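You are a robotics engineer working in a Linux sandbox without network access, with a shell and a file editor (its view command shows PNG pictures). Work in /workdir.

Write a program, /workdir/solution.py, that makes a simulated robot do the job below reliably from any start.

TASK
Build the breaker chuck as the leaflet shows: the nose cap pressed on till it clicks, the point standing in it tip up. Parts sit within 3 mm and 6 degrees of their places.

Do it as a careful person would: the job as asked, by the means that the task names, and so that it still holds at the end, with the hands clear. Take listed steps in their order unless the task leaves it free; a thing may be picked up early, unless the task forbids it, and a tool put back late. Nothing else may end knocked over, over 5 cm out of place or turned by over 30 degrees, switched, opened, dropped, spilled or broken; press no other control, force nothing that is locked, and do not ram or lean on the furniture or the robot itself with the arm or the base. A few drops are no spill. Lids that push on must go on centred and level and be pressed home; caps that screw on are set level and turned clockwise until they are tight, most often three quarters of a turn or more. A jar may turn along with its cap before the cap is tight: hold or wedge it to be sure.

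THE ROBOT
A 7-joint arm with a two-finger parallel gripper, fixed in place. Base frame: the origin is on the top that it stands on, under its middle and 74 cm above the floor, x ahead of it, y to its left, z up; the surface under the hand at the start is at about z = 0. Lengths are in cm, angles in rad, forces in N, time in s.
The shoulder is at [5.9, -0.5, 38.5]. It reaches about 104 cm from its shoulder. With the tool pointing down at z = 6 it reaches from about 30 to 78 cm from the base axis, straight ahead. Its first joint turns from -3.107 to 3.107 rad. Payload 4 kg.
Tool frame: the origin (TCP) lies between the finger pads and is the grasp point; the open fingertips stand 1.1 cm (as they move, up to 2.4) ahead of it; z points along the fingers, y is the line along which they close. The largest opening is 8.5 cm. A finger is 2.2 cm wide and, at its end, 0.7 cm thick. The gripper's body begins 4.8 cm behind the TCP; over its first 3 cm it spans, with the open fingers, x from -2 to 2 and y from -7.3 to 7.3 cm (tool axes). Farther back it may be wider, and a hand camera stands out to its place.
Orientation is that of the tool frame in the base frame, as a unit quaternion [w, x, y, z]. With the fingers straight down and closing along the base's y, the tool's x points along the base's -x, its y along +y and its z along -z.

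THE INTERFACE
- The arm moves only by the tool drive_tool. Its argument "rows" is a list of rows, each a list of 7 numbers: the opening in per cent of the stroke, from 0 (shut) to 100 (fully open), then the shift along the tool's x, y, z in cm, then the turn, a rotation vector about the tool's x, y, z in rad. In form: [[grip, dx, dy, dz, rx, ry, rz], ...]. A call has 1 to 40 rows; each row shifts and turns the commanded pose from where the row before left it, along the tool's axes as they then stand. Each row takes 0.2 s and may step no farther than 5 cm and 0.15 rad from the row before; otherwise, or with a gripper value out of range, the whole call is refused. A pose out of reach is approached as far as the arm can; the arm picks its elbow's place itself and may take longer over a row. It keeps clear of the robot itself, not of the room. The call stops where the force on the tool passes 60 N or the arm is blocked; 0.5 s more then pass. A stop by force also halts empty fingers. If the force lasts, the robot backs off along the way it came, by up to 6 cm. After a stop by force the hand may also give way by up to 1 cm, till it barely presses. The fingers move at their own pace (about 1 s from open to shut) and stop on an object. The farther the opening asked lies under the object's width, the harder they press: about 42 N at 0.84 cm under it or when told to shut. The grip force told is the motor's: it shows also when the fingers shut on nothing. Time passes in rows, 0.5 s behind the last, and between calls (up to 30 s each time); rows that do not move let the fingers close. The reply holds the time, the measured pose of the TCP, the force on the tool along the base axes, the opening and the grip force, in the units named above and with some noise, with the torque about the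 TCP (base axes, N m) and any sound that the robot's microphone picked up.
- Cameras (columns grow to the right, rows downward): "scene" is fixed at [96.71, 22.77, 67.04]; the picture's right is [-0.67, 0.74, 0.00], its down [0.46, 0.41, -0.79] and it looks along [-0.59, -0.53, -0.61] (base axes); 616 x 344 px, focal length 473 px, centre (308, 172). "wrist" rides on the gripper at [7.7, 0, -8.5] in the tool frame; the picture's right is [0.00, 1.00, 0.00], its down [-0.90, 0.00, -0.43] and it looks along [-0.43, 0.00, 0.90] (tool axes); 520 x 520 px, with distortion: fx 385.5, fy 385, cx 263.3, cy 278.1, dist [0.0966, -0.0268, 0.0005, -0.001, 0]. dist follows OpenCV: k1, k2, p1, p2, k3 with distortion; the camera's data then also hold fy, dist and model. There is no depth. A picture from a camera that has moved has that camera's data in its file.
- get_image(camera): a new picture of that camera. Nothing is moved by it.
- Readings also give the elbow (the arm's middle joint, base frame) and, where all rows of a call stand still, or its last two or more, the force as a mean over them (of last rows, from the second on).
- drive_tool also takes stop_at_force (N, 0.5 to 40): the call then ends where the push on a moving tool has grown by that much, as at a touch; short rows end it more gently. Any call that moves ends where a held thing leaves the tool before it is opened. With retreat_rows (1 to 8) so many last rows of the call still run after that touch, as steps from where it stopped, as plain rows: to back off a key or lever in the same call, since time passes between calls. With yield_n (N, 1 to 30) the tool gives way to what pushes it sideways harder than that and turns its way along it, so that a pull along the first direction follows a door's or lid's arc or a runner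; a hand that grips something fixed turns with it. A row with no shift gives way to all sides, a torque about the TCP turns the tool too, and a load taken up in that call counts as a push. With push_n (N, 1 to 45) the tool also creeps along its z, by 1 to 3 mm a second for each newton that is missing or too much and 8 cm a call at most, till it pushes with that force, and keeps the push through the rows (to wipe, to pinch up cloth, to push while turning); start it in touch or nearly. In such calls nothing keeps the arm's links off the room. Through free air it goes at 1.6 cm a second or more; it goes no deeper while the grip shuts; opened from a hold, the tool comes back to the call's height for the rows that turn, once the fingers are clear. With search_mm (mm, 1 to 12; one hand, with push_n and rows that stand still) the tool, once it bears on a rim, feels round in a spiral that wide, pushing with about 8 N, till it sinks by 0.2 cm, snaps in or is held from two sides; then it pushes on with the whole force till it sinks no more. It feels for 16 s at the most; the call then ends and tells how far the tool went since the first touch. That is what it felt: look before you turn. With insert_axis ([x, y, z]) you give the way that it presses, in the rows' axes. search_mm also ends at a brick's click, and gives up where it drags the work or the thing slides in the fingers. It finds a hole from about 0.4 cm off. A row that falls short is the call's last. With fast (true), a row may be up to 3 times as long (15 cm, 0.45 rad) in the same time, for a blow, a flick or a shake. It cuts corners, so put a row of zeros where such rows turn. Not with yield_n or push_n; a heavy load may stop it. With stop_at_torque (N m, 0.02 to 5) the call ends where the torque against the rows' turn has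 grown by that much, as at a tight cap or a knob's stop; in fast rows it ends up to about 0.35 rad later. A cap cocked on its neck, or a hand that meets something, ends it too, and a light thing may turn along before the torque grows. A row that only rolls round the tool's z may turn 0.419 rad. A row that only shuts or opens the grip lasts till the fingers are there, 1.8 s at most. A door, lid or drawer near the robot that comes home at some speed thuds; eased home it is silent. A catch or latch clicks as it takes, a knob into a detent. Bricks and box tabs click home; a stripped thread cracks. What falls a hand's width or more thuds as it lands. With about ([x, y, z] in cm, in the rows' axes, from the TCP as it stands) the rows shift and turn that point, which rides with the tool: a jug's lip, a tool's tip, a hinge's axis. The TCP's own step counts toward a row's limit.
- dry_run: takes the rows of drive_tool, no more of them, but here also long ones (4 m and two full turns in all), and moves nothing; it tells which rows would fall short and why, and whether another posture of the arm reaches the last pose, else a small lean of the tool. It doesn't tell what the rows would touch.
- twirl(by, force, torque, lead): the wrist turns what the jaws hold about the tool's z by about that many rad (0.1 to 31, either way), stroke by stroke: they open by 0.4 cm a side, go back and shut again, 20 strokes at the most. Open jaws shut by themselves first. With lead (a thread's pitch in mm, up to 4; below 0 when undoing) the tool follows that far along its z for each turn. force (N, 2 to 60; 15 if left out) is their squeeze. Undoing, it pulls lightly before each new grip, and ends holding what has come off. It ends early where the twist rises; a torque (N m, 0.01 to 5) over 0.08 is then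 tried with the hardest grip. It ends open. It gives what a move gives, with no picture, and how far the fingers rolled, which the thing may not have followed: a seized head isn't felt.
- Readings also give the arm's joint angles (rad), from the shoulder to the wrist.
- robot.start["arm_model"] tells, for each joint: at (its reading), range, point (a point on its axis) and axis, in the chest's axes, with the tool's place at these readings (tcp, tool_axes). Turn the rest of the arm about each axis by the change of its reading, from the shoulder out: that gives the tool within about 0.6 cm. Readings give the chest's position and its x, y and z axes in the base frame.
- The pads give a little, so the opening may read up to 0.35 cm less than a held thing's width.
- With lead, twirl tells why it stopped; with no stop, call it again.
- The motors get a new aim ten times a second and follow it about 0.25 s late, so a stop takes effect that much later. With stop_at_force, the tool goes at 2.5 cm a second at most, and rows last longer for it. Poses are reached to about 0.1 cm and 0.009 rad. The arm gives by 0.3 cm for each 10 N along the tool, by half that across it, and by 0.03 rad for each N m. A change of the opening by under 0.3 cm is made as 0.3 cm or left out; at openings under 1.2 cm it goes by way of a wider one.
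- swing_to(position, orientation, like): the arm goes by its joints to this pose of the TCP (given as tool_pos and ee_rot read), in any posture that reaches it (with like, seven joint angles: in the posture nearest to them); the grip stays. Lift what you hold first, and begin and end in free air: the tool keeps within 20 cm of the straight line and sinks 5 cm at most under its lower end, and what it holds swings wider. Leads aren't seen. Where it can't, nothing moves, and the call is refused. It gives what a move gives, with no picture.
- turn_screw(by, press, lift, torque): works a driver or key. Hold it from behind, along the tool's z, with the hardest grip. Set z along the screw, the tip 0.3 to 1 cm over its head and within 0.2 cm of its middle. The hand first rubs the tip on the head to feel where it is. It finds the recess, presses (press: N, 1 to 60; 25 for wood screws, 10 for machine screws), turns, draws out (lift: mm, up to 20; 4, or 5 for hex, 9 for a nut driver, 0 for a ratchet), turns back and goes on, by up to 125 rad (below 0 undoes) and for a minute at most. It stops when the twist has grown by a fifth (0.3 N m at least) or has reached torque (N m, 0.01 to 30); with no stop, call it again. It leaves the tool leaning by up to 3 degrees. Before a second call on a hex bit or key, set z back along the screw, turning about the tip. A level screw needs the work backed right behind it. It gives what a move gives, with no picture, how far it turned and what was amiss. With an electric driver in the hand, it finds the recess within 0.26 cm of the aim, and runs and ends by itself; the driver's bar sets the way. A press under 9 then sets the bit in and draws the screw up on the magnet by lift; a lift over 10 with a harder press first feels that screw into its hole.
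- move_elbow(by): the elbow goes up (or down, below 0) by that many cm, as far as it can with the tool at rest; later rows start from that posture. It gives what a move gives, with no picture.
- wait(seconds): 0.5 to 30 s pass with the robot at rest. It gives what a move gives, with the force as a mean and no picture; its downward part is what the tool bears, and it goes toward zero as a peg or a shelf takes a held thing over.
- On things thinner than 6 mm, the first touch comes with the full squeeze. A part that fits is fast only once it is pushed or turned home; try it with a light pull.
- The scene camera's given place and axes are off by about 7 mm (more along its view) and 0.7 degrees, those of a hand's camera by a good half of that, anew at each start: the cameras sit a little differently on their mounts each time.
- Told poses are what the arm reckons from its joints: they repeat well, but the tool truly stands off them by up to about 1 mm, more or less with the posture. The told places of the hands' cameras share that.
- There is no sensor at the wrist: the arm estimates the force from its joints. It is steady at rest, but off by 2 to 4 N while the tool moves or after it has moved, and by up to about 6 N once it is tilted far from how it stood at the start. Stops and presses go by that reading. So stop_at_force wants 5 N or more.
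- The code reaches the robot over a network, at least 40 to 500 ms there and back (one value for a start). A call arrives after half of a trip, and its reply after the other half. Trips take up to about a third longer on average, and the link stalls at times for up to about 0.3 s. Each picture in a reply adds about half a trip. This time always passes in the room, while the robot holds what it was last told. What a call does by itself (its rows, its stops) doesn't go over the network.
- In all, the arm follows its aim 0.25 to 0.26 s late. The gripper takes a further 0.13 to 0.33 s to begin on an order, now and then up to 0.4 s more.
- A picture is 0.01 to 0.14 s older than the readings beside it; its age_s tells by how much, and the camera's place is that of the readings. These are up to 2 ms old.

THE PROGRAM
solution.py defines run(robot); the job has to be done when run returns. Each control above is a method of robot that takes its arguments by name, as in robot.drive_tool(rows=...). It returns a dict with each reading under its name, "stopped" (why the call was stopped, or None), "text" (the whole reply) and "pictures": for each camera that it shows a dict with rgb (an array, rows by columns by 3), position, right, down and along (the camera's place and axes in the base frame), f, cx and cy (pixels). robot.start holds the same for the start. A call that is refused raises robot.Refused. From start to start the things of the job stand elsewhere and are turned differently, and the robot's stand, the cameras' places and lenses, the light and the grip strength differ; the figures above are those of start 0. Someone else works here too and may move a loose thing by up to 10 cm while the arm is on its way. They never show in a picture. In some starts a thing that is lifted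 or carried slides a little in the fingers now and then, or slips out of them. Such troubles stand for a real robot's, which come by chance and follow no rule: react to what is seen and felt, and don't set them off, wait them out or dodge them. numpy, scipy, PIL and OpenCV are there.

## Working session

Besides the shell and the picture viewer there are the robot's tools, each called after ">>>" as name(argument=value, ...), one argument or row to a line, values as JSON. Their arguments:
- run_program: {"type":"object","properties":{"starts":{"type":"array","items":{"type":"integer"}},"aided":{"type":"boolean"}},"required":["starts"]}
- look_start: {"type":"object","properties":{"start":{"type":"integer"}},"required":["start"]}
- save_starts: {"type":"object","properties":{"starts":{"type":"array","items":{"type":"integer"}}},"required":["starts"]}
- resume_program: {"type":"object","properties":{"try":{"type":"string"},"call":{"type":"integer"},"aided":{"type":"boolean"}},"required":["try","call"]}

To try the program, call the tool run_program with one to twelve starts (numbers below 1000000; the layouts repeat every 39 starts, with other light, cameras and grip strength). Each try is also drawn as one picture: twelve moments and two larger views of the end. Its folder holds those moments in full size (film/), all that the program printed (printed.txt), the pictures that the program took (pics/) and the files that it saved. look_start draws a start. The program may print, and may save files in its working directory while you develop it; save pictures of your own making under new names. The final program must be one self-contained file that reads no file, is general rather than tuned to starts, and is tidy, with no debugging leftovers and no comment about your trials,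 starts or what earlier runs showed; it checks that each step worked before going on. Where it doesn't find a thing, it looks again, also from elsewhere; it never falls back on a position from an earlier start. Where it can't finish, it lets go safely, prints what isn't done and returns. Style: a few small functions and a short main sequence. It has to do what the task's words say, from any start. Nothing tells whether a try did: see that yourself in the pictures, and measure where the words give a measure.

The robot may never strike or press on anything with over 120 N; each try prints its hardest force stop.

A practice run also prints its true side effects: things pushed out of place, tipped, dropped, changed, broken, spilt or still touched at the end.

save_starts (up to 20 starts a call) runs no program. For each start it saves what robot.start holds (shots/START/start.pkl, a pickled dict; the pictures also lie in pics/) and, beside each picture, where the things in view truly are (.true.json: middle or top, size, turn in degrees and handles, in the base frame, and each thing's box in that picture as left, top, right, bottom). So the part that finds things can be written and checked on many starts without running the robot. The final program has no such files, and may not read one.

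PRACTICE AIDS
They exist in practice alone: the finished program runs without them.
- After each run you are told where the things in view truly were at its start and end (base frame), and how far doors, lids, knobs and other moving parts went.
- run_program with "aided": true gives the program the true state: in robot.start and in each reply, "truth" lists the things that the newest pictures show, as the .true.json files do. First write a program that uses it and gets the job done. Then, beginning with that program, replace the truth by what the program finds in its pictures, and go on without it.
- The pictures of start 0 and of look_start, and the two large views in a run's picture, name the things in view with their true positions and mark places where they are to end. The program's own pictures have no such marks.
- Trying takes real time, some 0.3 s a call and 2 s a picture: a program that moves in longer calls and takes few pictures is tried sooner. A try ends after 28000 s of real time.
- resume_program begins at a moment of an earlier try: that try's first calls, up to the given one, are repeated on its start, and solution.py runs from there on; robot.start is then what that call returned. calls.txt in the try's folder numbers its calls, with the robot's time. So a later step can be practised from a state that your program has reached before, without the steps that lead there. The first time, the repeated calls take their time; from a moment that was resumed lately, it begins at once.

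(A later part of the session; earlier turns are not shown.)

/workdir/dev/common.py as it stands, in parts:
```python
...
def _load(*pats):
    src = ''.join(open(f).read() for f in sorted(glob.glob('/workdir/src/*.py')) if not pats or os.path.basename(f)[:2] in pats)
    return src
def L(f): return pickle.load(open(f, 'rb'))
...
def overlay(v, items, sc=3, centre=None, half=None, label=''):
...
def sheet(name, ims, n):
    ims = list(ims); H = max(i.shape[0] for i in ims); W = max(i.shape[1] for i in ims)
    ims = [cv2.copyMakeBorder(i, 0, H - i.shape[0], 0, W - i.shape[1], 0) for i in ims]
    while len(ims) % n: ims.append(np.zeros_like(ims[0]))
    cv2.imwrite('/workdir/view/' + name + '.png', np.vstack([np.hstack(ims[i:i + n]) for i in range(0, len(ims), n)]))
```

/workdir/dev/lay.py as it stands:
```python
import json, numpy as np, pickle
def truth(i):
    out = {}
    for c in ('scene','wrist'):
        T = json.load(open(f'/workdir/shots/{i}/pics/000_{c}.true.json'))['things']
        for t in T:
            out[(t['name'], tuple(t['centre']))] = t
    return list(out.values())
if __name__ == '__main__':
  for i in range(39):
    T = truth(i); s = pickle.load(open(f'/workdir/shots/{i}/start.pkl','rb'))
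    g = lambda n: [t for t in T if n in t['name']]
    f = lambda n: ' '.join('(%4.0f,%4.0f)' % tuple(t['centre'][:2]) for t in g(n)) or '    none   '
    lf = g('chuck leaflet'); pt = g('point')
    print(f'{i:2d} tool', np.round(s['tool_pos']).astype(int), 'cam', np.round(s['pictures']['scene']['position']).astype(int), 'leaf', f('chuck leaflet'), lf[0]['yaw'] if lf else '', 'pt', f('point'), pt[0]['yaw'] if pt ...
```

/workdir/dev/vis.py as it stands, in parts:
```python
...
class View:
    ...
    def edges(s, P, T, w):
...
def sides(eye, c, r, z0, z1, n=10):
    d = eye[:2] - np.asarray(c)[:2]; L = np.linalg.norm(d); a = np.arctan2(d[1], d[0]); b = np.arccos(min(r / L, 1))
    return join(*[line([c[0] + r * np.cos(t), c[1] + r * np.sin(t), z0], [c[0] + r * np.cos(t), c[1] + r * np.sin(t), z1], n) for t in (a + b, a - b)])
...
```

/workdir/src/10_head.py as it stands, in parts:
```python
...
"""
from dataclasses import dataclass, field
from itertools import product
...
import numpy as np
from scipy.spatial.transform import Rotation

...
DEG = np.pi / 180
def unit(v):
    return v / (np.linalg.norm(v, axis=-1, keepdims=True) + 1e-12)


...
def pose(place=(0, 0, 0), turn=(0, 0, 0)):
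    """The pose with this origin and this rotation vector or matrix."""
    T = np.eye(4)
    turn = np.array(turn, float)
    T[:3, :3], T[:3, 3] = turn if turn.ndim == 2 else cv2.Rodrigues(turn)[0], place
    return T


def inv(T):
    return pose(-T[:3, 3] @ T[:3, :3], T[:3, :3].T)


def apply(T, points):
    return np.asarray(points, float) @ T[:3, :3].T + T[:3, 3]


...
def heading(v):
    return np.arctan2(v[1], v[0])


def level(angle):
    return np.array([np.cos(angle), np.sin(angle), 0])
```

View /workdir/view/b.png

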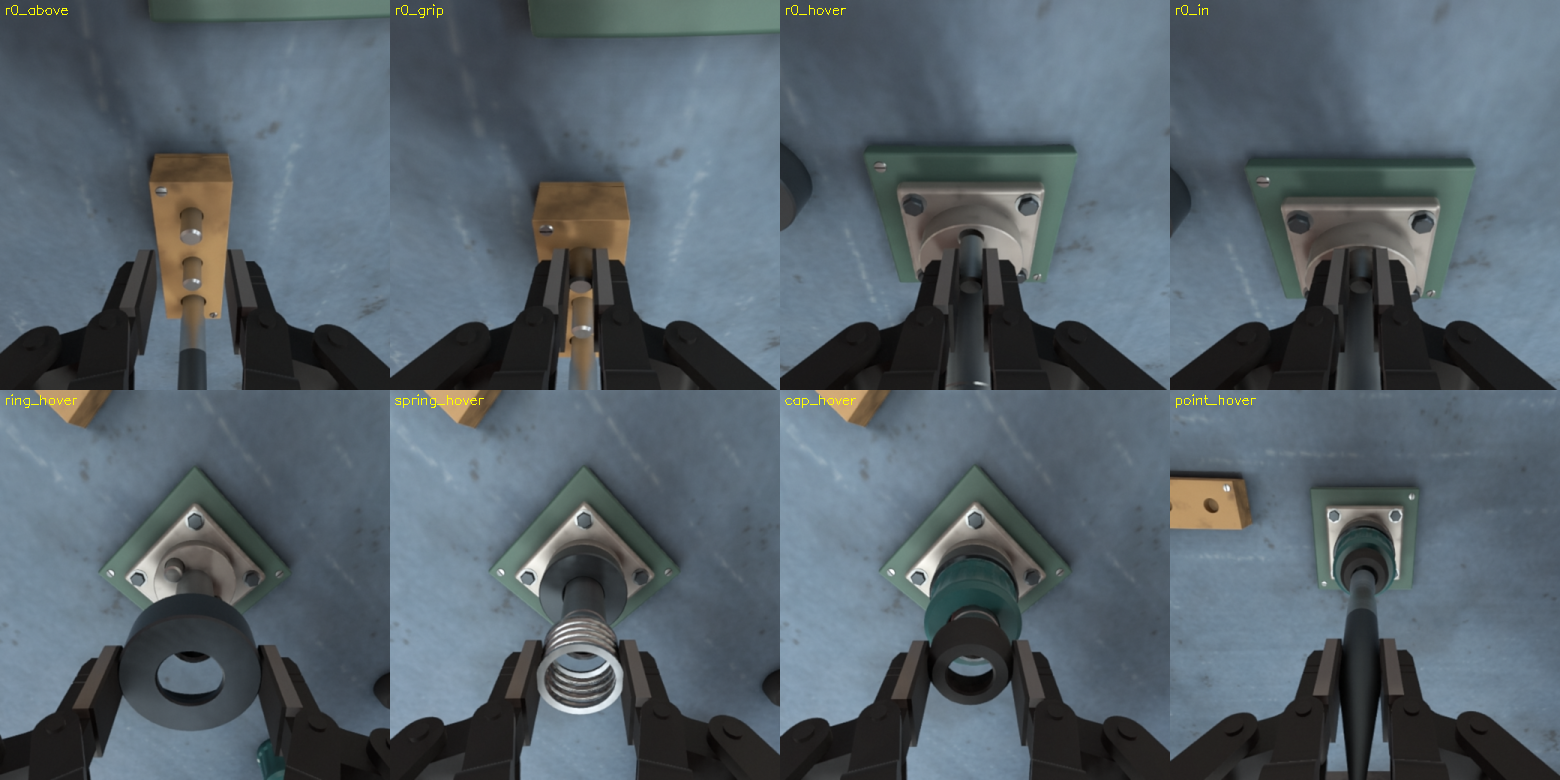

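```bash
cd /workdir; cat > src/20_shape.py <<'EOF'


# ---------------------------------------------------------------- shapes

def circle(r, z, x=0.0, y=0.0):
    """Edge samples (place, direction) of a level circle."""
    a = np.linspace(0, 2 * np.pi, int(12 + 12 * r), endpoint=False)
    return np.c_[x + r * np.cos(a), y + r * np.sin(a), z + 0 * a, -np.sin(a), np.cos(a), 0 * a]


def segment(a, b):
    a, b = np.array(a, float), np.array(b, float)
    n = int(3 + 1.6 * np.linalg.norm(b - a))
    return np.c_[np.linspace(a, b, n + 2)[1:-1], np.tile(unit(b - a), (n, 1))]


def polygon(*corners):
    return np.vstack([segment(corners[i - 1], c) for i, c in enumerate(corners)])


def rectangle(x, y, z):
    return polygon((x, y, z), (-x, y, z), (-x, -y, z), (x, -y, z))


def painted(colour, samples, count=12):
    """Swatches (place, colour) along these edge samples."""
    picks = np.linspace(0, len(samples), count, endpoint=False).astype(int)
    return np.c_[samples[picks, :3], np.tile(colour, (count, 1))]


def outside(*gaps):
    """Signed distance from a solid, given the gaps to its sides."""
    gaps = np.array(gaps)
    return np.linalg.norm(np.maximum(gaps, 0), axis=0) + np.minimum(gaps.max(0), 0)


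@dataclass
class Drum:
    """An upright cylinder, maybe with a bore."""
    r: float
    z0: float
    z1: float
    bore: float = -9.0
    x: float = 0.0
    y: float = 0.0

    def distance(self, P):
        r = np.hypot(P[..., 0] - self.x, P[..., 1] - self.y)
        return outside(np.maximum(r - self.r, self.bore - r), self.z0 - P[..., 2], P[..., 2] - self.z1)

    def corners(self):
        return np.vstack([circle(self.r, z, self.x, self.y)[:, :3] for z in (self.z0, self.z1)])

    def flanks(self, eye):
        """The two lines that bound it as seen from the eye."""
        way = eye - [self.x, self.y, eye[2]]
        spread = np.arccos(min(1, self.r / np.linalg.norm(way)))
        feet = [[self.x, self.y, 0] + self.r * level(heading(way) + s * spread) for s in (1, -1)]
        return np.vstack([segment(f + self.z0 * Z, f + self.z1 * Z) for f in feet])


class Hull:
    """The convex solid with these corners."""

    def __init__(self, points):
        self.points = np.array(list(points), float)
        self.sides = np.unique(ConvexHull(self.points).equations.round(6), axis=0)

    def distance(self, P):
        return outside(*np.moveaxis(P @ self.sides[:, :3].T + self.sides[:, 3], -1, 0))

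    def corners(self):
        return self.points


def block(x, y, z):
    return Hull(product((-x, x), (-y, y), (0, z)))


@dataclass
class Shape:
    """Solids, their sharp edges, round walls whose outline shows, and swatches of colour."""
    solids: list
    edges: list = field(default_factory=list)
    walls: list = field(default_factory=list)
    swatches: list = field(default_factory=list)

    @property
    def size(self):
        return np.linalg.norm(np.ptp(np.vstack([s.corners() for s in self.solids]), axis=0)) / 2

    def distance(self, P):
        return np.min([s.distance(P) for s in self.solids], axis=0)

    def hides(self, eye, P):
        steps = np.r_[0.12:1:0.12, 1:14:0.3][:, None, None]
        return (self.distance(P + steps * unit(eye - P)) < -0.03).any(0)

    def outline(self, eye):
        """The edge samples that show from the eye."""
        lines = [w.flanks(eye) for w in self.walls if np.hypot(eye[0] - w.x, eye[1] - w.y) > w.r + 2]
        samples = np.vstack(self.edges + lines)
        return samples[~self.hides(eye, samples[:, :3])]
EOF
sed -i 's/^from scipy.spatial.transform import Rotation/from scipy.spatial import ConvexHull\nfrom scipy.spatial.transform import Rotation/' src/10_head.py
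cat > src/25_things.py <<'EOF'


# ---------------------------------------------------------------- the things

# Colours are log(red/green), log(blue/green) and log(brightness), all relative to the bench.
BENCH, PAPER, STEEL = (0, 0, 0), (0.17, -0.17, 0.6), (0.17, -0.13, 0.2)
GREEN, TEAL, RED = (-0.03, -0.19, -0.2), (-0.3, -0.11, -0.3), (0.95, -0.2, -0.2)
ORANGE, GREY, BLACK = (0.4, -0.47, 0), (0.09, -0.07, -0.45), (0.12, -0.1, -0.62)

TUBE_TOP, POCKET_X, ROLLER_HOLES, POINT_HOLE = 11.0, 2.0, (4.36, 0.21), -4.35

SPINDLE = Shape(
    [block(5.44, 5.44, 1.05), block(3.8, 3.8, 2.2), Drum(2.9, 0, 3.6), Drum(1.3, 0, TUBE_TOP)],
    [rectangle(5.44, 5.44, 1.05), rectangle(3.8, 3.8, 2.2), circle(2.9, 3.6), circle(0.96, TUBE_TOP)]
    + [circle(0.655, 3.6, s * POCKET_X) for s in (1, -1)]
    + [circle(0.51, 2.48, x, y) for x, y in product((3.05, -3.05), repeat=2)]
    + [circle(0.33, 1.1, c, c) for c in (4.75, -4.75)],
    [Drum(1.29, 4.6, 9.6)],
    [painted(GREEN, rectangle(4.8, 4.8, 1.05), 16), painted(STEEL, circle(2.9, 3), 8)])

RACK = Shape(
    [block(6.72, 2.18, 3.02)],
    [rectangle(6.72, 2.18, 3.02), rectangle(6.72, 2.18, 0)],
    swatches=[painted(ORANGE, rectangle(5.8, 1.4, 3.02), 16)])


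def on_leaflet(x, up):
    return np.array([x, -9.65 + 0.454 * up, 0.891 * up])


def leaflet_frame(inset):
    return polygon(*(on_leaflet(s * (21 - inset), 14.85 + t * (14.85 - inset))
                     for s, t in ((1, 1), (-1, 1), (-1, -1), (1, -1))))


LEAFLET = Shape(
    [Hull((x, y, z) for x in (-21, 21) for y, z in ((-9.65, 0), (3.85, 26.5), (9.65, 0)))],
    [leaflet_frame(0)],
    swatches=[painted(PAPER, leaflet_frame(2), 24), painted(BENCH, segment((-21, -13, 0), (21, -13, 0)), 8)])

ROBOT_STAND = Shape([Hull(product((-10, 12), (-13.5, 21.5), (0, 10))), Drum(9, 0, 10),
                     Drum(6, 0, 45, x=6), Drum(4, 0, 150, x=-5.5, y=17.5)])


def ring_shape(r, bore, height, rims, colour, paint_r):
    top_r = max(rim[0] for rim in rims if rim[1] > height - 0.1)
    solids = [Drum(r - 0.05, 0.1, height - 0.3, bore + 0.05), Drum(top_r, 0.1, height - 0.03, bore + 0.12)]
    swatches = [painted(colour, circle(paint_r, height), 10), painted(BENCH, circle(r + 1.5, 0), 4)]
    return Shape(solids, [circle(*rim) for rim in rims], [Drum(r - 0.02, 0.2, height - 0.4)], swatches)


@dataclass(eq=False)
class Part:
    name: str
    shape: Shape
    width: float        # between the finger pads
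    height: float
    seat: float         # height of its foot when it is in place
    entry: float        # height of the rim that its foot has to pass
    low: float          # how far over its foot the fingertips end
    squeeze: float = 1.0


ROLLER = Shape([Drum(0.6, 0.05, 2.7)], [circle(0.59, 2.7), circle(0.59, 0.1)], [Drum(0.6, 0.2, 2.6)],
               [painted(STEEL, segment((0, 0, 0), (0, 0, 2.8)), 5)])

ROLLERS = [Part(f"{which} locking roller", ROLLER, 1.2, 2.8, 2.4, 3.6, 1.25) for which in ("first", "second")]
RING = Part("locking ring", ring_shape(3.0, 1.35, 2.1, [(2.94, 2.07), (1.35, 2.07), (2.95, 0.07)], GREY, 2.2),
            5.95, 2.1, 3.6, TUBE_TOP, 0.6)
SPRING = Part("coil spring", ring_shape(1.8, 1.43, 2.4, [(1.79, 2.4), (1.43, 2.4), (1.75, 0.11)], STEEL, 1.6),
              3.6, 2.4, 5.7, TUBE_TOP, 0.5)
BUFFER = Part("buffer ring", ring_shape(2.0, 1.33, 1.1, [(1.87, 1.1), (1.42, 1.11), (2.0, 0.11), (1.33, 0.08)],
                                        RED, 1.7), 4.0, 1.1, 8.1, TUBE_TOP, 0.2, 0.1)
SLEEVE = Part("grip sleeve", ring_shape(2.67, 1.36, 4.0, [(2.37, 4.0), (2.65, 3.69), (1.36, 3.92), (2.63, 0.03)],
                                        TEAL, 1.9), 5.35, 4.0, 5.7, TUBE_TOP, 1.6)
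CAP = Part("nose cap", ring_shape(1.9, 1.04, 1.7, [(1.59, 1.7), (1.04, 1.72), (1.9, 0.08)], BLACK, 1.35),
           3.8, 1.7, 9.8, TUBE_TOP, 0.35, 0.14)
POINT = Part("point", Shape([Drum(0.9, 0.1, 12.2), Drum(0.45, 12, 16)], [circle(0.9, 6.4), circle(0.88, 0.1)],
                            [Drum(0.9, 3.2, 11.4)],
                            [painted(BLACK, segment((0, 0, 7), (0, 0, 14)), 6),
                             painted(STEEL, segment((0, 0, 1), (0, 0, 6)), 4)]),
             1.8, 16.0, 6.0, 11.5, 9.3)
LOOSE = [SLEEVE, BUFFER, RING, SPRING, CAP]
EOF
cat > src/30_view.py <<'EOF'


# ---------------------------------------------------------------- pictures

def sample(image, uv, mode=cv2.INTER_LINEAR):
    """The image's values at pixels uv; zero off the picture."""
    flat = np.clip(uv, -9, 9999).astype(np.float32).reshape(-1, 2)
    grid = np.resize(flat, (len(flat) // 1000 + 1, 1000, 2))
    values = cv2.remap(image, grid, None, mode).reshape(-1, *image.shape[2:])
    return values[:len(flat)].reshape(uv.shape[:-1] + image.shape[2:])


def edge_directions(tone):
    """Per pixel: the doubled angle of its edge as a vector, of length 1 where the edge is clear."""
    gx, gy = (cv2.Sobel(tone, cv2.CV_32F, *d, scale=1 / 8) for d in ((1, 0), (0, 1)))
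    xx, yy, xy = (gx * gx).sum(2), (gy * gy).sum(2), (gx * gy).sum(2)
    return np.dstack([xx - yy, 2 * xy]) / (xx + yy + 0.025 ** 2)[..., None]


def bench_relative(rgb):
    """The picture's colours relative to that of the bench, which is the bluest large area."""
    r, g, b = np.moveaxis(np.log(cv2.GaussianBlur(rgb, (0, 0), 0.7) + 6), -1, 0)
    colour = np.dstack([r - g, b - g, (r + g + b) / 3])
    blueness = 2 * b - r - g - (colour[..., 2] < np.percentile(colour[..., 2], 20))
    return colour - np.median(colour[blueness >= np.percentile(blueness, 75)], axis=0)


class View:
    """A picture with its camera. `mount` corrects the camera's told pose; `blind` marks pixels to ignore."""

    def __init__(self, picture, mount=np.eye(4)):
        axes = np.array([picture[k] for k in ("right", "down", "along")]).T
        self.told = pose(picture["position"], Rotation.from_matrix(axes).as_matrix())
        self.camera = self.told @ mount
        self.focal = np.array([picture["f"], picture.get("fy", picture["f"])])
        self.centre = np.array([picture["cx"], picture["cy"]])
        self.dist = np.array(picture.get("dist", np.zeros(5)), float)
        self.rgb = picture["rgb"].astype(np.float32)
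        self.tone = cv2.GaussianBlur(np.sqrt(self.rgb / np.median(self.rgb) + 0.04), (0, 0), 0.7)
        self.colour = bench_relative(self.rgb)
        self.grain = edge_directions(self.tone)
        self.blind = np.zeros(self.rgb.shape[:2], np.uint8)

    @property
    def eye(self):
        return self.camera[:3, 3]

    def pixel_size(self, place):
        return np.linalg.norm(place - self.eye) / self.focal[0]

    def project(self, P):
        Q = (P - self.eye) @ self.camera[:3, :3]
        depth = np.maximum(Q[..., 2], 1e-3)
        x, y = Q[..., 0] / depth, Q[..., 1] / depth
        k1, k2, p1, p2, k3 = self.dist
        r = np.minimum(x * x + y * y, 2)
        k = 1 + r * (k1 + r * (k2 + r * k3))
        bent = [x * k + 2 * p1 * x * y + p2 * (r + 2 * x * x), y * k + p1 * (r + 2 * y * y) + 2 * p2 * x * y]
        return np.stack(bent, -1) * self.focal + self.centre

    def shows(self, uv):
        return sample(1 - self.blind, uv, cv2.INTER_NEAREST) > 0

    def without(self, things, rim=1):
        """A copy that is blind where these (shape, pose) things are."""
        view = copy(self)
        view.blind = np.zeros_like(self.blind)
        for shape, T in things:
            for solid in shape.solids:
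                P = apply(T, solid.corners())
                P = P[(P - self.eye) @ self.camera[:3, 2] > 0.5]
                if len(P):
                    uv = np.clip(self.project(P), -3000, 3000).round().astype(np.int32)
                    cv2.fillConvexPoly(view.blind, cv2.convexHull(uv), 1)
        view.blind = cv2.dilate(view.blind, np.ones((2 * rim + 1,) * 2)) | self.blind
        return view

    def trace(self, samples):
        """Pixels and picture normals of edge samples."""
        uv = self.project(samples[..., :3])
        along = unit(self.project(samples[..., :3] + 0.01 * samples[..., 3:]) - uv)
        return uv, along[..., ::-1] * [1, -1]

    def mean_shown(self, values, uv):
        shown = self.shows(uv)
        return (values * shown).sum(-1) / np.maximum(shown.sum(-1), 0.5 * shown.shape[-1])

    def support(self, samples, blur=0.0):
        """How well picture edges follow the samples (last axis but one): 1 at best, 0 by chance."""
        uv, n = self.trace(samples)
        grain = sample(cv2.GaussianBlur(self.grain, (0, 0), blur) if blur else self.grain, uv)
        nx, ny = n[..., 0], n[..., 1]
        return self.mean_shown(grain[..., 0] * (nx * nx - ny * ny) + grain[..., 1] * 2 * nx * ny, uv)

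    def likeness(self, places, colours):
        """How well the picture has these colours at these places (last axis but one), from 0 to 1."""
        uv = self.project(places)
        leeway = np.c_[0.07 + 0.25 * np.abs(colours[:, :2]), np.full(len(colours), 0.4)]
        misfit = (((sample(self.colour, uv) - colours) / leeway) ** 2).sum(-1)
        return self.mean_shown(np.exp(-0.5 * misfit), uv)

    def nearest_edges(self, samples, reach):
        """For each sample: the edge pixel found within reach, the normal, and a weight."""
        uv, n = self.trace(samples)
        steps = np.arange(-reach - 1.5, reach + 1.6, 0.5)
        across, along = uv[:, None] + steps[:, None] * n[:, None], n[:, None, ::-1] * [1, -1]
        profile = np.mean([sample(self.tone, across + k * along) for k in (-1.5, 0, 1.5)], axis=0)
        slope = np.linalg.norm(profile[:, 2:] - profile[:, :-2], axis=2)
        before, here, after, steps = slope[:, :-2], slope[:, 1:-1], slope[:, 2:], steps[2:-2]
        peaks = here * (here >= before) * (here >= after) * np.exp(-0.5 * (steps / reach) ** 2)
        best = np.arange(len(uv)), peaks.argmax(1)
        bend = np.minimum(before[best] - 2 * here[best] + after[best], -1e-6)
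        found = uv + (steps[best[1]] + 0.25 * (before[best] - after[best]) / bend)[:, None] * n
        weight = np.clip((peaks[best] - 0.012) / 0.04, 0, 1) * self.shows(uv + 3 * n) * self.shows(uv - 3 * n)
        return found, n, weight
EOF
cat > src/35_find.py <<'EOF'


# ---------------------------------------------------------------- finding things in pictures

def placed(samples, T):
    """Edge samples moved by a pose or by a stack of poses."""
    R = np.swapaxes(T[..., :3, :3], -1, -2)
    return np.concatenate([samples[:, :3] @ R + T[..., None, :3, 3], samples[:, 3:] @ R], axis=-1)


def poses(twists):
    """A stack of poses from rows of shift and rotation vector."""
    T = np.tile(np.eye(4), (len(twists), 1, 1))
    T[:, :3, :3], T[:, :3, 3] = Rotation.from_rotvec(twists[:, 3:]).as_matrix(), twists[:, :3]
    return T


def grid(spans, steps):
    """All combinations of multiples of each step that cover each span either way."""
    axes = [s * np.arange(-round(span / s), round(span / s) + 1) for span, s in zip(spans, steps)]
    return np.stack(np.meshgrid(*axes, indexing="ij"), -1).reshape(-1, len(axes))


def seen(view, shape, T):
    """The shape's edge samples that face the camera when it has pose T, in its own frame."""
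    return shape.outline(apply(inv(T), view.eye))


def edge_match(view, shape, T):
    return view.support(placed(seen(view, shape, T), T))


def colour_match(view, shape, T):
    swatches = np.vstack(shape.swatches)
    return view.likeness(placed(swatches, T)[..., :3], swatches[:, 3:])


def settle(scenes, start, spread, reaches=(3, 2, 1.5)):
    """Fits parameters so that model edges lie on picture edges.

    scenes(x) lists (view, shape, pose) for parameters x; `spread` is how far they may be from `start`.
    """
    x, spread = np.array(start, float), np.maximum(spread, 1e-5)
    for reach in reaches:
        marks = []
        for view, shape, T in scenes(x):
            samples = seen(view, shape, T)
            marks.append((samples[:, :3], *view.nearest_edges(placed(samples, T), reach)))

        def misses(y):
            return np.concatenate([((view.project(apply(T, P)) - found) * n).sum(1)
                                   for (view, _, T), (P, found, n, _) in zip(scenes(y), marks)])

        trust, first, step = np.concatenate([m[3] for m in marks]), misses(x), np.zeros(len(x))
        slopes = np.array([misses(x + d) - first for d in np.diag(spread * 1e-3)]).T / 1e-3
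        for _ in range(6):
            weight = trust / (1 + ((first + slopes @ step) / (0.35 * reach)) ** 2) / 2
            step = -np.linalg.solve(slopes.T * weight @ slopes + np.eye(len(x)),
                                    slopes.T @ (weight * first) + (x - start) / spread)
        x = x + step * spread
    return x


def fit(view, shape, T, span, pivot=None):
    """The pose that puts the shape's edges on the picture's.

    It differs from T by about `span` at most: shifts along and turns about the axes of the pivot.
    """
    pivot = T if pivot is None else pivot
    local = inv(pivot) @ T
    step = 2.5 * view.pixel_size(pivot[:3, 3])
    twists = grid(span, [step] * 3 + [step / shape.size] * 3)
    support = view.support(placed(seen(view, shape, T), pivot @ poses(twists) @ local), blur=1.2)
    best = twists[np.argmax(support - 0.02 * ((twists / np.maximum(span, 1e-5)) ** 2).sum(1))]

    def moved(x):
        return pivot @ pose(x[:3], x[3:]) @ local

    return moved(settle(lambda x: [(view, shape, moved(x))], best, span))


def find(view, shape, near, radius, yaw_span=0.0, rest=np.eye(4), tries=3):
    """The best pose on the bench within the radius and its merit, from 0 to 1.

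    `rest` is how the shape lies on the bench; it may be turned about the vertical by yaw_span either way.
    """
    step = max(shape.size / 9, 0.25)
    places = grid([radius] * 2, [step] * 2)
    places = np.c_[places[np.hypot(*places.T) < radius + step] + near[:2]] @ np.eye(2, 3)
    places = places[view.shows(view.project(places))]
    yaws = grid([yaw_span], [0.16])[:, 0]
    if not len(places):
        return None, 0.0
    swatches = np.vstack(shape.swatches)
    colour = np.array([view.likeness(places[:, None] + apply(pose(turn=a * Z) @ rest, swatches[:, :3]),
                                     swatches[:, 3:]) for a in yaws])
    which, where = np.unravel_index(np.argsort(-colour, axis=None)[:1500], colour.shape)
    stack = poses(np.c_[places[where], np.outer(yaws[which], Z)])
    from_above = placed(shape.outline(apply(inv(rest), 500 * Z)), rest)
    blur = max(0.8, 0.4 * step / view.pixel_size(places[where[0]]))
    merit = colour[which, where] * (0.1 + np.maximum(view.support(placed(from_above, stack), blur), 0))
    found = []
    for _ in range(tries):
        pivot = stack[merit.argmax()]
        merit[np.linalg.norm(places[where] - pivot[:3, 3], axis=1) < 0.5 * shape.size] = -1
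        T = fit(view, shape, pivot @ rest, [step, step, 0, 0, 0, min(yaw_span, 0.12)], pivot)
        found.append((T, np.sqrt(max(edge_match(view, shape, T), 0) * colour_match(view, shape, T))))
    return max(found, key=lambda f: f[1])
EOF
sed -i 's/^from dataclasses/from copy import copy\nfrom dataclasses/' src/10_head.py
cat > dev/t1.py <<'EOF'
from common import *
from common import _load
exec(_load('10','20','25','30','35'))
from lay import truth
np.set_printoptions(precision=2, suppress=True, linewidth=200)
ims=[]
for i in map(int, sys.argv[1:]):
    s=L(f'shots/{i}/start.pkl'); v0=v=View(s['pictures']['scene']); t0=time.time(); T=truth(i)
    v=v.without([(ROBOT_STAND,np.eye(4))]) if 0 else v
    items=[]; out=f'{i:2d}'
    S,m=find(v,SPINDLE,np.array([40,10,0.]),65,np.pi/2); out+=f' S {S[:2,3]} {heading(S[:3,0])/DEG:4.0f} {m:.2f}'; items.append((SPINDLE,S))
    v=v.without([(SPINDLE,S)])
    K,m=find(v,RACK,S[:3,3],32,np.pi/2); out+=f' K {heading(K[:3,0])/DEG:4.0f} {m:.2f}'; items.append((RACK,K)); v=v.without([(RACK,K)])
    F,m=find(v,LEAFLET,S[:3,3],50,np.pi); out+=f' F {F[:2,3]} {heading(F[:3,0])/DEG:4.0f} {m:.2f}'; items.append((LEAFLET,F)); v=v.without([(LEAFLET,F)])
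    for t in T:
        if t['name']=='chuck leaflet': out+=f" ({np.array(t['centre'][:2])-F[:2,3]} {t['yaw']})"
    for p in LOOSE:
        P,m=find(v,p.shape,S[:3,3],50); e=[np.hypot(*(t['centre'][:2]-P[:2,3])) for t in T if p.name in t['name']][0]
        v2=v.without([(p.shape,P)],4); P2,m2=find(v2,p.shape,S[:3,3],50) if 1 else (0,0)
        out+=f' {p.name.split()[-1][:3]} {m:.2f}/{m2:.2f} e{e:.1f}'; items.append((p.shape,P)); v=v.without([(p.shape,P)])
    print(out, f'{time.time()-t0:.1f}s', flush=True)
    ims.append(overlay(v0,[placed(seen(v0,a,b),b) for a,b in items],1,label=str(i)))
sheet('a',ims[:9],3)
EOF
python dev/t1.py 0 1 2 3 4 5 6 7 9
```

```text
 0 S [ 51.1  -19.23]   10 0.60 K   10 0.81 F [ 56.51 -50.98] -169 0.86 ([-1.01 -0.12] -171.0) sle 0.72/0.24 e0.7 rin 0.70/0.31 e1.3 rin 0.73/0.34 e0.9 spr 0.57/0.38 e1.2 cap 0.76/0.22 e0.8 2.1s
 1 S [46.02 29.72]    9 0.51 K   10 0.79 F [34.48 59.44]   15 0.84 ([ 0.12 -2.14] 14.0) sle 0.79/0.33 e1.2 rin 0.87/0.38 e1.2 rin 0.84/0.41 e1.7 spr 0.76/0.49 e1.2 cap 0.72/0.32 e1.5 2.2s
 2 S [43.3  34.62]    9 0.52 K    9 0.79 F [45.61 64.12]   -5 0.80 sle 0.82/0.28 e1.3 rin 0.79/0.33 e1.2 rin 0.86/0.42 e1.5 spr 0.68/0.31 e1.6 cap 0.87/0.34 e1.5 2.1s
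 3 S [54.47 34.78]  -82 0.62 K    8 0.86 F [43.3  65.19]    1 0.85 ([ 0.1  -1.89] 2.0) sle 0.80/0.31 e0.2 rin 0.88/0.38 e0.1 rin 0.90/0.41 e0.2 spr 0.79/0.47 e0.2 cap 0.53/0.40 e0.5 2.2s
 4 S [48.36 -6.83]  -37 0.55 K  -36 0.83 F [69.63 18.14]  -40 0.77 ([-0.43 -2.04] -42.0) sle 0.85/0.30 e0.7 rin 0.90/0.36 e0.7 rin 0.88/0.46 e0.3 spr 0.70/0.49 e0.7 cap 0.83/0.40 e0.8 2.6s
 5 S [58.21 30.23]    9 0.61 K    9 0.84 F [49.37 58.08]   -0 0.79 ([ 1.83 -2.68] -1.0) sle 0.81/0.31 e1.5 rin 0.89/0.34 e1.7 rin 0.90/0.42 e1.8 spr 0.68/0.50 e1.8 cap 0.78/0.38 e2.1 2.0s
 6 S [ 51.34 -20.56]  -79 0.55 K    9 0.79 F [ 53.22 -53.41] -174 0.81 sle 0.72/0.35 e1.4 rin 0.61/0.33 e1.4 rin 0.86/0.46 e1.2 spr 0.58/0.45 e1.3 cap 0.88/0.45 e1.0 2.4s
 7 S [42.77 28.64]  -35 0.56 K   55 0.81 F [65.4   6.64] -129 0.74 ([-1.2   1.16] -129.0) sle 0.83/0.31 e0.8 rin 0.80/0.44 e0.2 rin 0.82/0.47 e0.4 spr 0.48/0.48 e10.0 cap 0.85/0.49 e0.6 2.6s
 9 S [44.44 25.92]  -81 0.50 K    9 0.74 F [71.67 74.32]   48 0.53 sle 0.80/0.29 e2.0 rin 0.82/0.32 e1.9 rin 0.83/0.38 e1.8 spr 0.54/0.29 e1.3 cap 0.84/0.34 e1.7 2.4s
```

View /workdir/view/a.png

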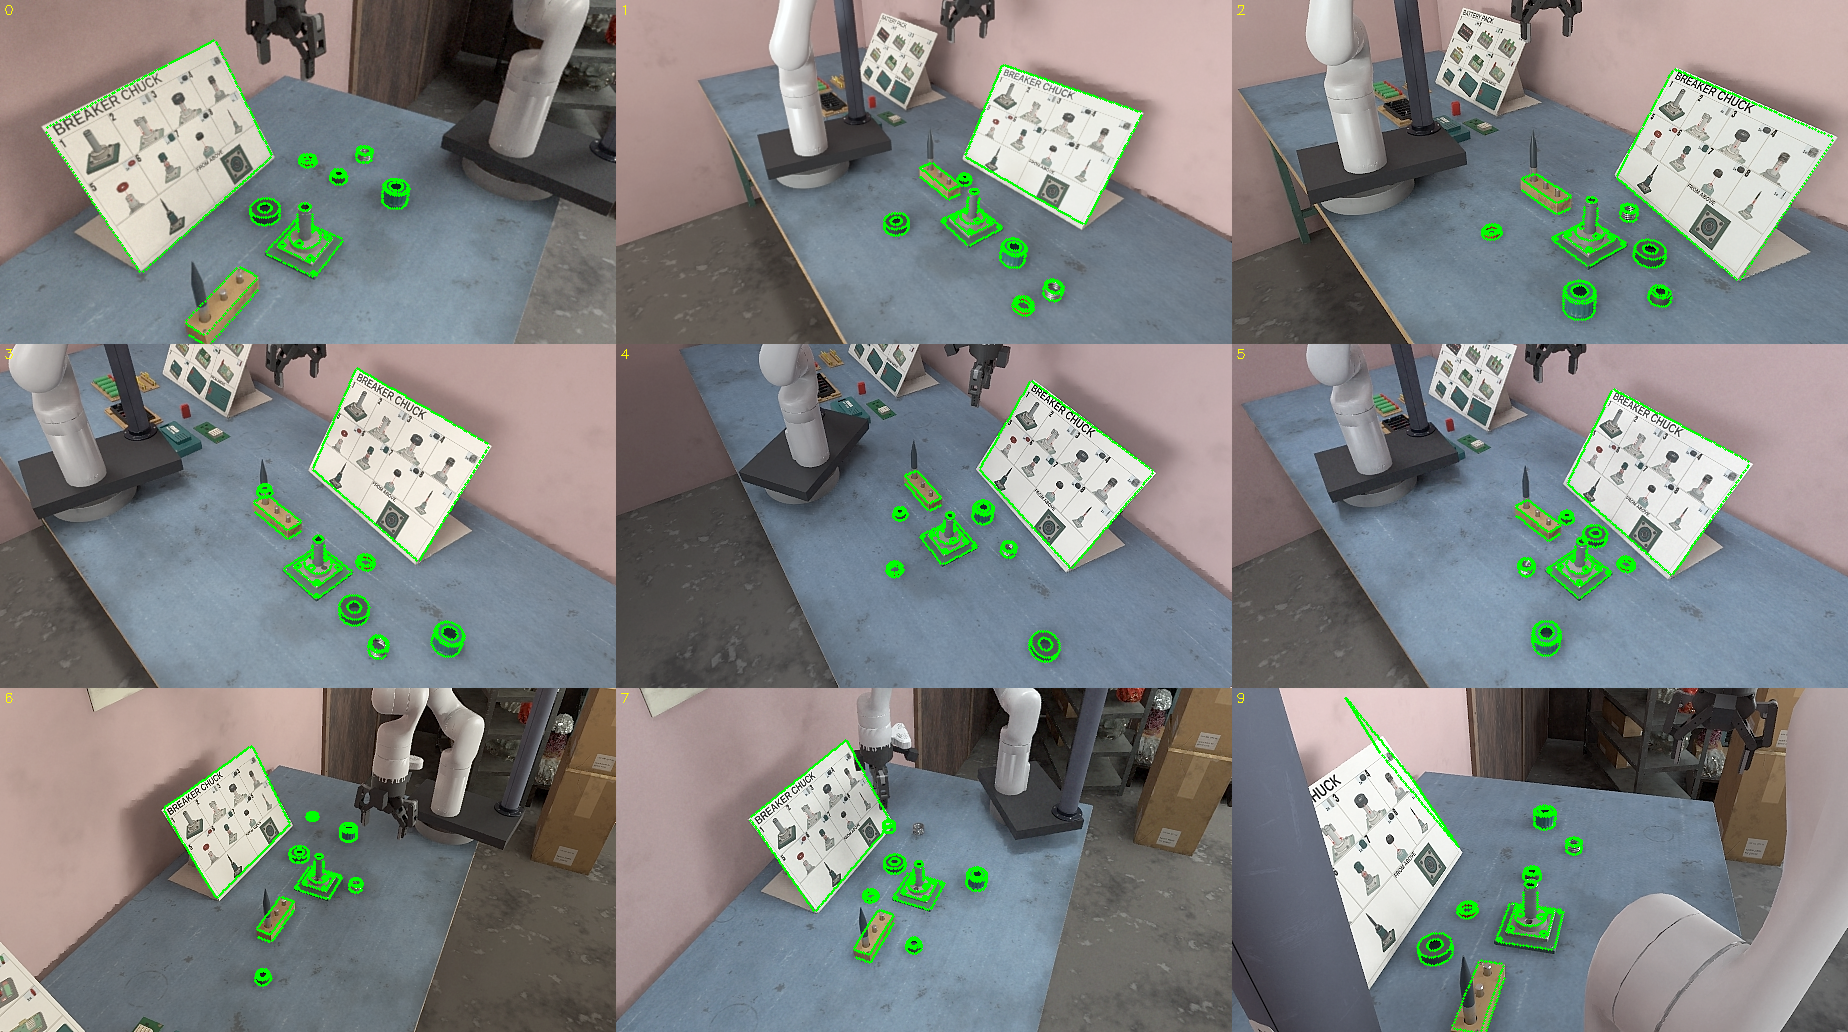

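```bash
cd /workdir; cat > dev/t2.py <<'EOF'
from common import *
from common import _load
exec(_load('10','20','25','30','35'))
from lay import truth
np.set_printoptions(precision=2, suppress=True, linewidth=200)
R=[];ims=[]
for i in (0,1,3,4,5,7,10,16,18,19,21,22,26,34,35,36,37,38):
    s=L(f'shots/{i}/start.pkl'); v=View(s['pictures']['scene']); T=truth(i)
    t=[t for t in T if t['name']=='chuck leaflet'][0]; F=pose([*t['centre'][:2],0],t['yaw']*DEG*Z)
    # camera correction from parts
    obs=[]
    for p in (SLEEVE,BUFFER,RING,CAP):
        c=[np.r_[t['centre'][:2],0] for t in T if p.name in t['name']][0]; P,m=find(v,p.shape,c,3)
        if m>.6: obs.append((c,v.project(P[:3,3])))
    from scipy.optimize import least_squares
    def cam(x): v.camera=v.told@pose(x[:3],x[3:])
    def res(x): cam(x); return np.r_[np.ravel([v.project(c)-u for c,u in obs])/.3,x/np.r_[.5,.5,.8,.01,.01,.01]]
    cam(least_squares(res,np.zeros(6)).x)
    Fh,m=find(v,LEAFLET,F[:3,3],5,np.pi); rel=inv(F)@Fh
    def sh(x): 
        c=[(x[0],x[1],x[4]),(-x[0],x[1],x[4]),(-x[0],x[2],x[3]),(x[0],x[2],x[3])]
        return np.vstack([np.c_[np.linspace(c[k-1],c[k],22)[1:-1],np.tile(unit(np.subtract(c[k],c[k-1])),(20,1))] for k in range(4)])
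    x=np.array([21,-9.65+rel[1,3],3.85+rel[1,3],26.5,0]); x0=x.copy()
    for reach in (8,6,4,3,2):
        f,n,w=v.nearest_edges(placed(sh(x),F),reach)
        x=least_squares(lambda y:np.r_[((v.project(placed(sh(y),F)[:,:3])-f)*n).sum(1)*w,(y-x0)/[1,2,2,.2,.1]],x,loss='soft_l1').x
    print(i,len(obs),rel[:2,3],x); R.append(x); ims.append(overlay(v,[placed(sh(x),F)],2,F[:3,3]+10*Z,270))
print(np.median(R,0)); sheet('a',ims[:6],3)
EOF
python dev/t2.py
```

```text
0 4 [0.72 1.91] [20.99 -9.75  5.06 26.88  0.56]
1 4 [0.23 0.32] [21.08 -9.55  5.48 26.7   0.15]
3 3 [-0.34  1.69] [21.   -9.56  5.57 26.45  0.27]
4 4 [-0.38  1.69] [21.11 -9.45  5.34 26.69  0.16]
5 4 [-0.33  1.72] [21.12 -9.52  5.34 26.64  0.21]
7 4 [0.61 1.69] [21.11 -9.44  5.34 26.69  0.14]
10 4 [-0.42  1.61] [21.18 -9.74  5.29 26.52  0.18]
16 4 [-0.3  1.6] [21.09 -9.48  5.13 26.85  0.11]
18 3 [0.21 0.45] [21.13 -9.72  5.34 26.65  0.37]
19 4 [-0.46  1.64] [20.87 -9.56  4.9  27.06  0.34]
21 3 [0.33 0.27] [21.02 -9.62  5.42 26.42  0.2 ]
22 4 [-0.53  1.69] [21.02 -9.68  5.5  26.53  0.44]
26 4 [-0.69  1.75] [21.01 -9.64  5.29 26.65  0.38]
34 4 [-0.31  2.04] [21.13 -9.59  5.45 26.59  0.25]
35 4 [-0.36  1.6 ] [20.99 -9.53  5.39 26.54  0.19]
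36 4 [-0.54  1.85] [21.12 -9.42  5.51 26.51  0.13]
37 3 [0.91 2.32] [21.29 -9.47  5.66 26.73  0.19]
38 4 [-0.42  1.49] [20.97 -9.57  5.14 26.72  0.14]
[21.09 -9.56  5.34 26.65  0.2 ]
```

View /workdir/view/a.png

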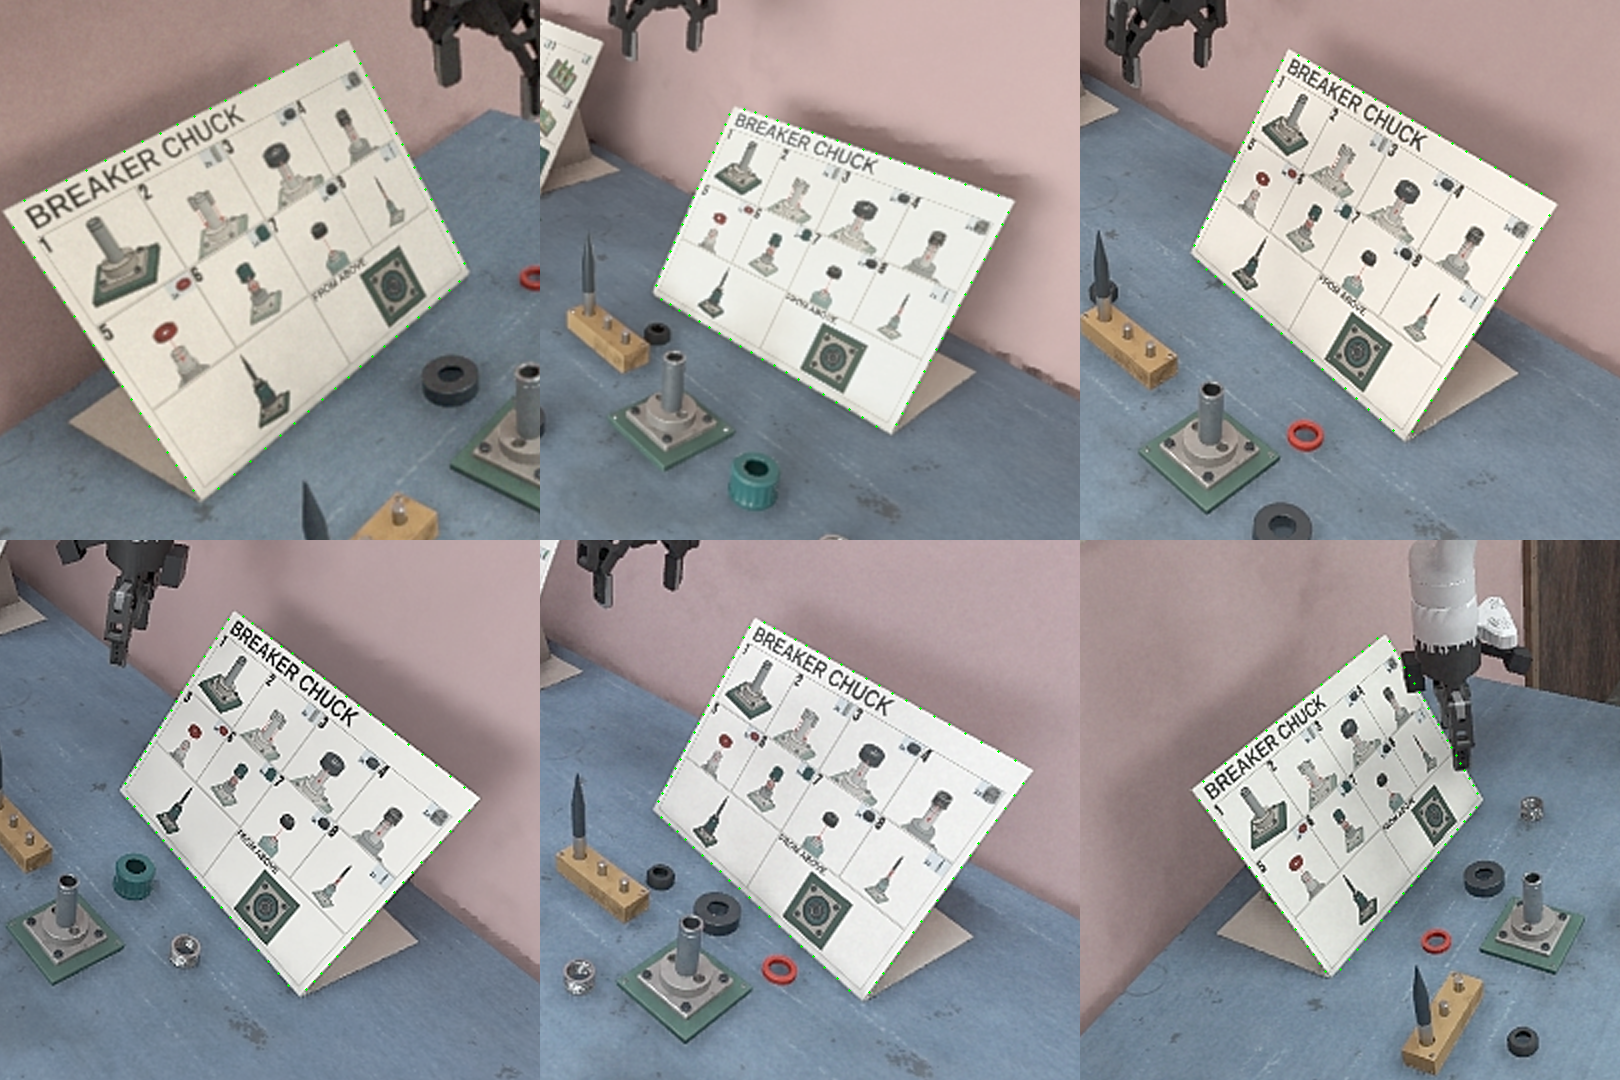

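```bash
cd /workdir; python - <<'EOF'
import re
s=open('src/25_things.py').read()
s=s.replace("return np.array([x, -9.65 + 0.454 * up, 0.891 * up])","return np.array([x, -9.6 + 0.49 * up, 0.2 + 0.872 * up])")
s=s.replace("on_leaflet(s * (21 - inset), 14.85 + t * (14.85 - inset))","on_leaflet(s * (21.1 - inset), 15.2 + t * (15.2 - inset))")
s=s.replace("for x in (-21, 21) for y, z in ((-9.65, 0), (3.85, 26.5), (9.65, 0))","for x in (-21.1, 21.1) for y, z in ((-9.7, 0), (5.3, 26.7), (9.7, 0))")
open('src/25_things.py','w').write(s)
EOF
head -20 runs/008_start0/calls.txt | cut -c1-250; ls runs/008_start0/pics | head; cat runs/008_start0/pics/$(ls runs/008_start0/pics | grep json | head -1); grep -n "ee_rot" -r runs/00[5-8]*/printed.txt | head -5; grep -n -A22 "^t: " runs/007_start0/printed.txt | head -30
```

```text
1 1.6 s drive_tool
2 3.8 s swing_to
3 5.2 s drive_tool
4 5.3 s get_image
5 7.5 s drive_tool
6 7.6 s get_image
7 9.2 s drive_tool
8 9.4 s get_image
9 10.7 s drive_tool
10 10.8 s get_image
11 12.5 s drive_tool
12 12.6 s get_image
13 15.0 s swing_to
14 16.4 s drive_tool
15 16.6 s get_image
16 17.9 s drive_tool
17 18.1 s get_image
18 20.8 s drive_tool
19 21.0 s get_image
20 22.3 s drive_tool
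123_wrist.json
123_wrist.png
127_wrist.json
127_wrist.png
131_wrist.json
131_wrist.png
133_wrist.json
133_wrist.png
135_wrist.json
135_wrist.png
{"position": [32.74, -44.49, 17.93], "right": [-0.8644, -0.5029, 0.0018], "down": [-0.4533, 0.7808, 0.4299], "along": [-0.2176, 0.3708, -0.9028], "f": 385.5, "cx": 263.3, "cy": 278.1, "fy": 385.0, "dist": [0.0966, -0.0268, 0.0005, -0.001, 0], "model": "radial", "age_s": 0.096}runs/007_start0/printed.txt:71:ee_rot: [0.003, 0.95, -0.312, -0.002]
69:t: 203.4
70-tool_pos: [50.63, -19.49, 14.78]
71-ee_rot: [0.003, 0.95, -0.312, -0.002]
72-ft_force: [0.8, 0.9, 3.7]
73-ft_torque: [0.1, 0.16, -0.07]
74-grip_width: 2.99
75-grip_force: 12.3
76-joint angles: [-0.408, 0.738, 0.003, 1.693, 0.005, 0.714, -0.229]
77-elbow: [31.79, -11.69, 69.61]
78-joints allow a turn about the tool's z of: [3.665, -4.189]
79-chest position: [0.01, -0.0, 38.46]
80-chest axes: [[1.0, 0.0, 0.0001], [0.0, 1.0, 0.0], [-0.0001, 0.0, 1.0]]
81-stopped in row 15: the force on the tool changed by as much as was asked; the commanded pose now lies on the row's line, as far along as the tool got
82-   truth rubber nose cap [50.6, -19.4, 13.3] 1
83-point at 217.7 [74.17, -19.94, 12.17] F [-1.3, 1.4, -0.2] w 4.53 0.1 None {}
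84-grip 219.6 [74.19, -19.92, 12.21] F [-0.8, 1.4, 0.0] w 1.79 41.4 None {'mean force': [-0.96, 1.43, -0.14]}
85-hover 227.1 [50.64, -19.63, 24.19] F [-1.1, 0.6, 6.6] w 1.79 41.9 None {}
86-STOP stopped in row 4: the force on the tool changed by as much as was asked; the commanded pose now lies on the row's line, as far along as the tool got
87-in 228.8 [50.66, -19.69, 24.07] F [0.0, 0.8, 1.7] w 1.79 41.6 stopped in row 4: the force on the tool changed by as much as was asked; the commanded pose now lies on the row's line, as far along as the tool got {'stopped in row 4': "the force on the tool changed by as much as was asked; the commanded pose now lies on the row's line, as far along as the tool got"}
88-   truth locking ring [50.5, -19.6, 4.7] 0
89-   truth buffer ring [50.5, -19.6, 8.7] 0
90-   truth grip sleeve [50.5, -19.6, 7.7] 0
91-   truth short breaker point [59.5, -11.8, 0.9] 90
```

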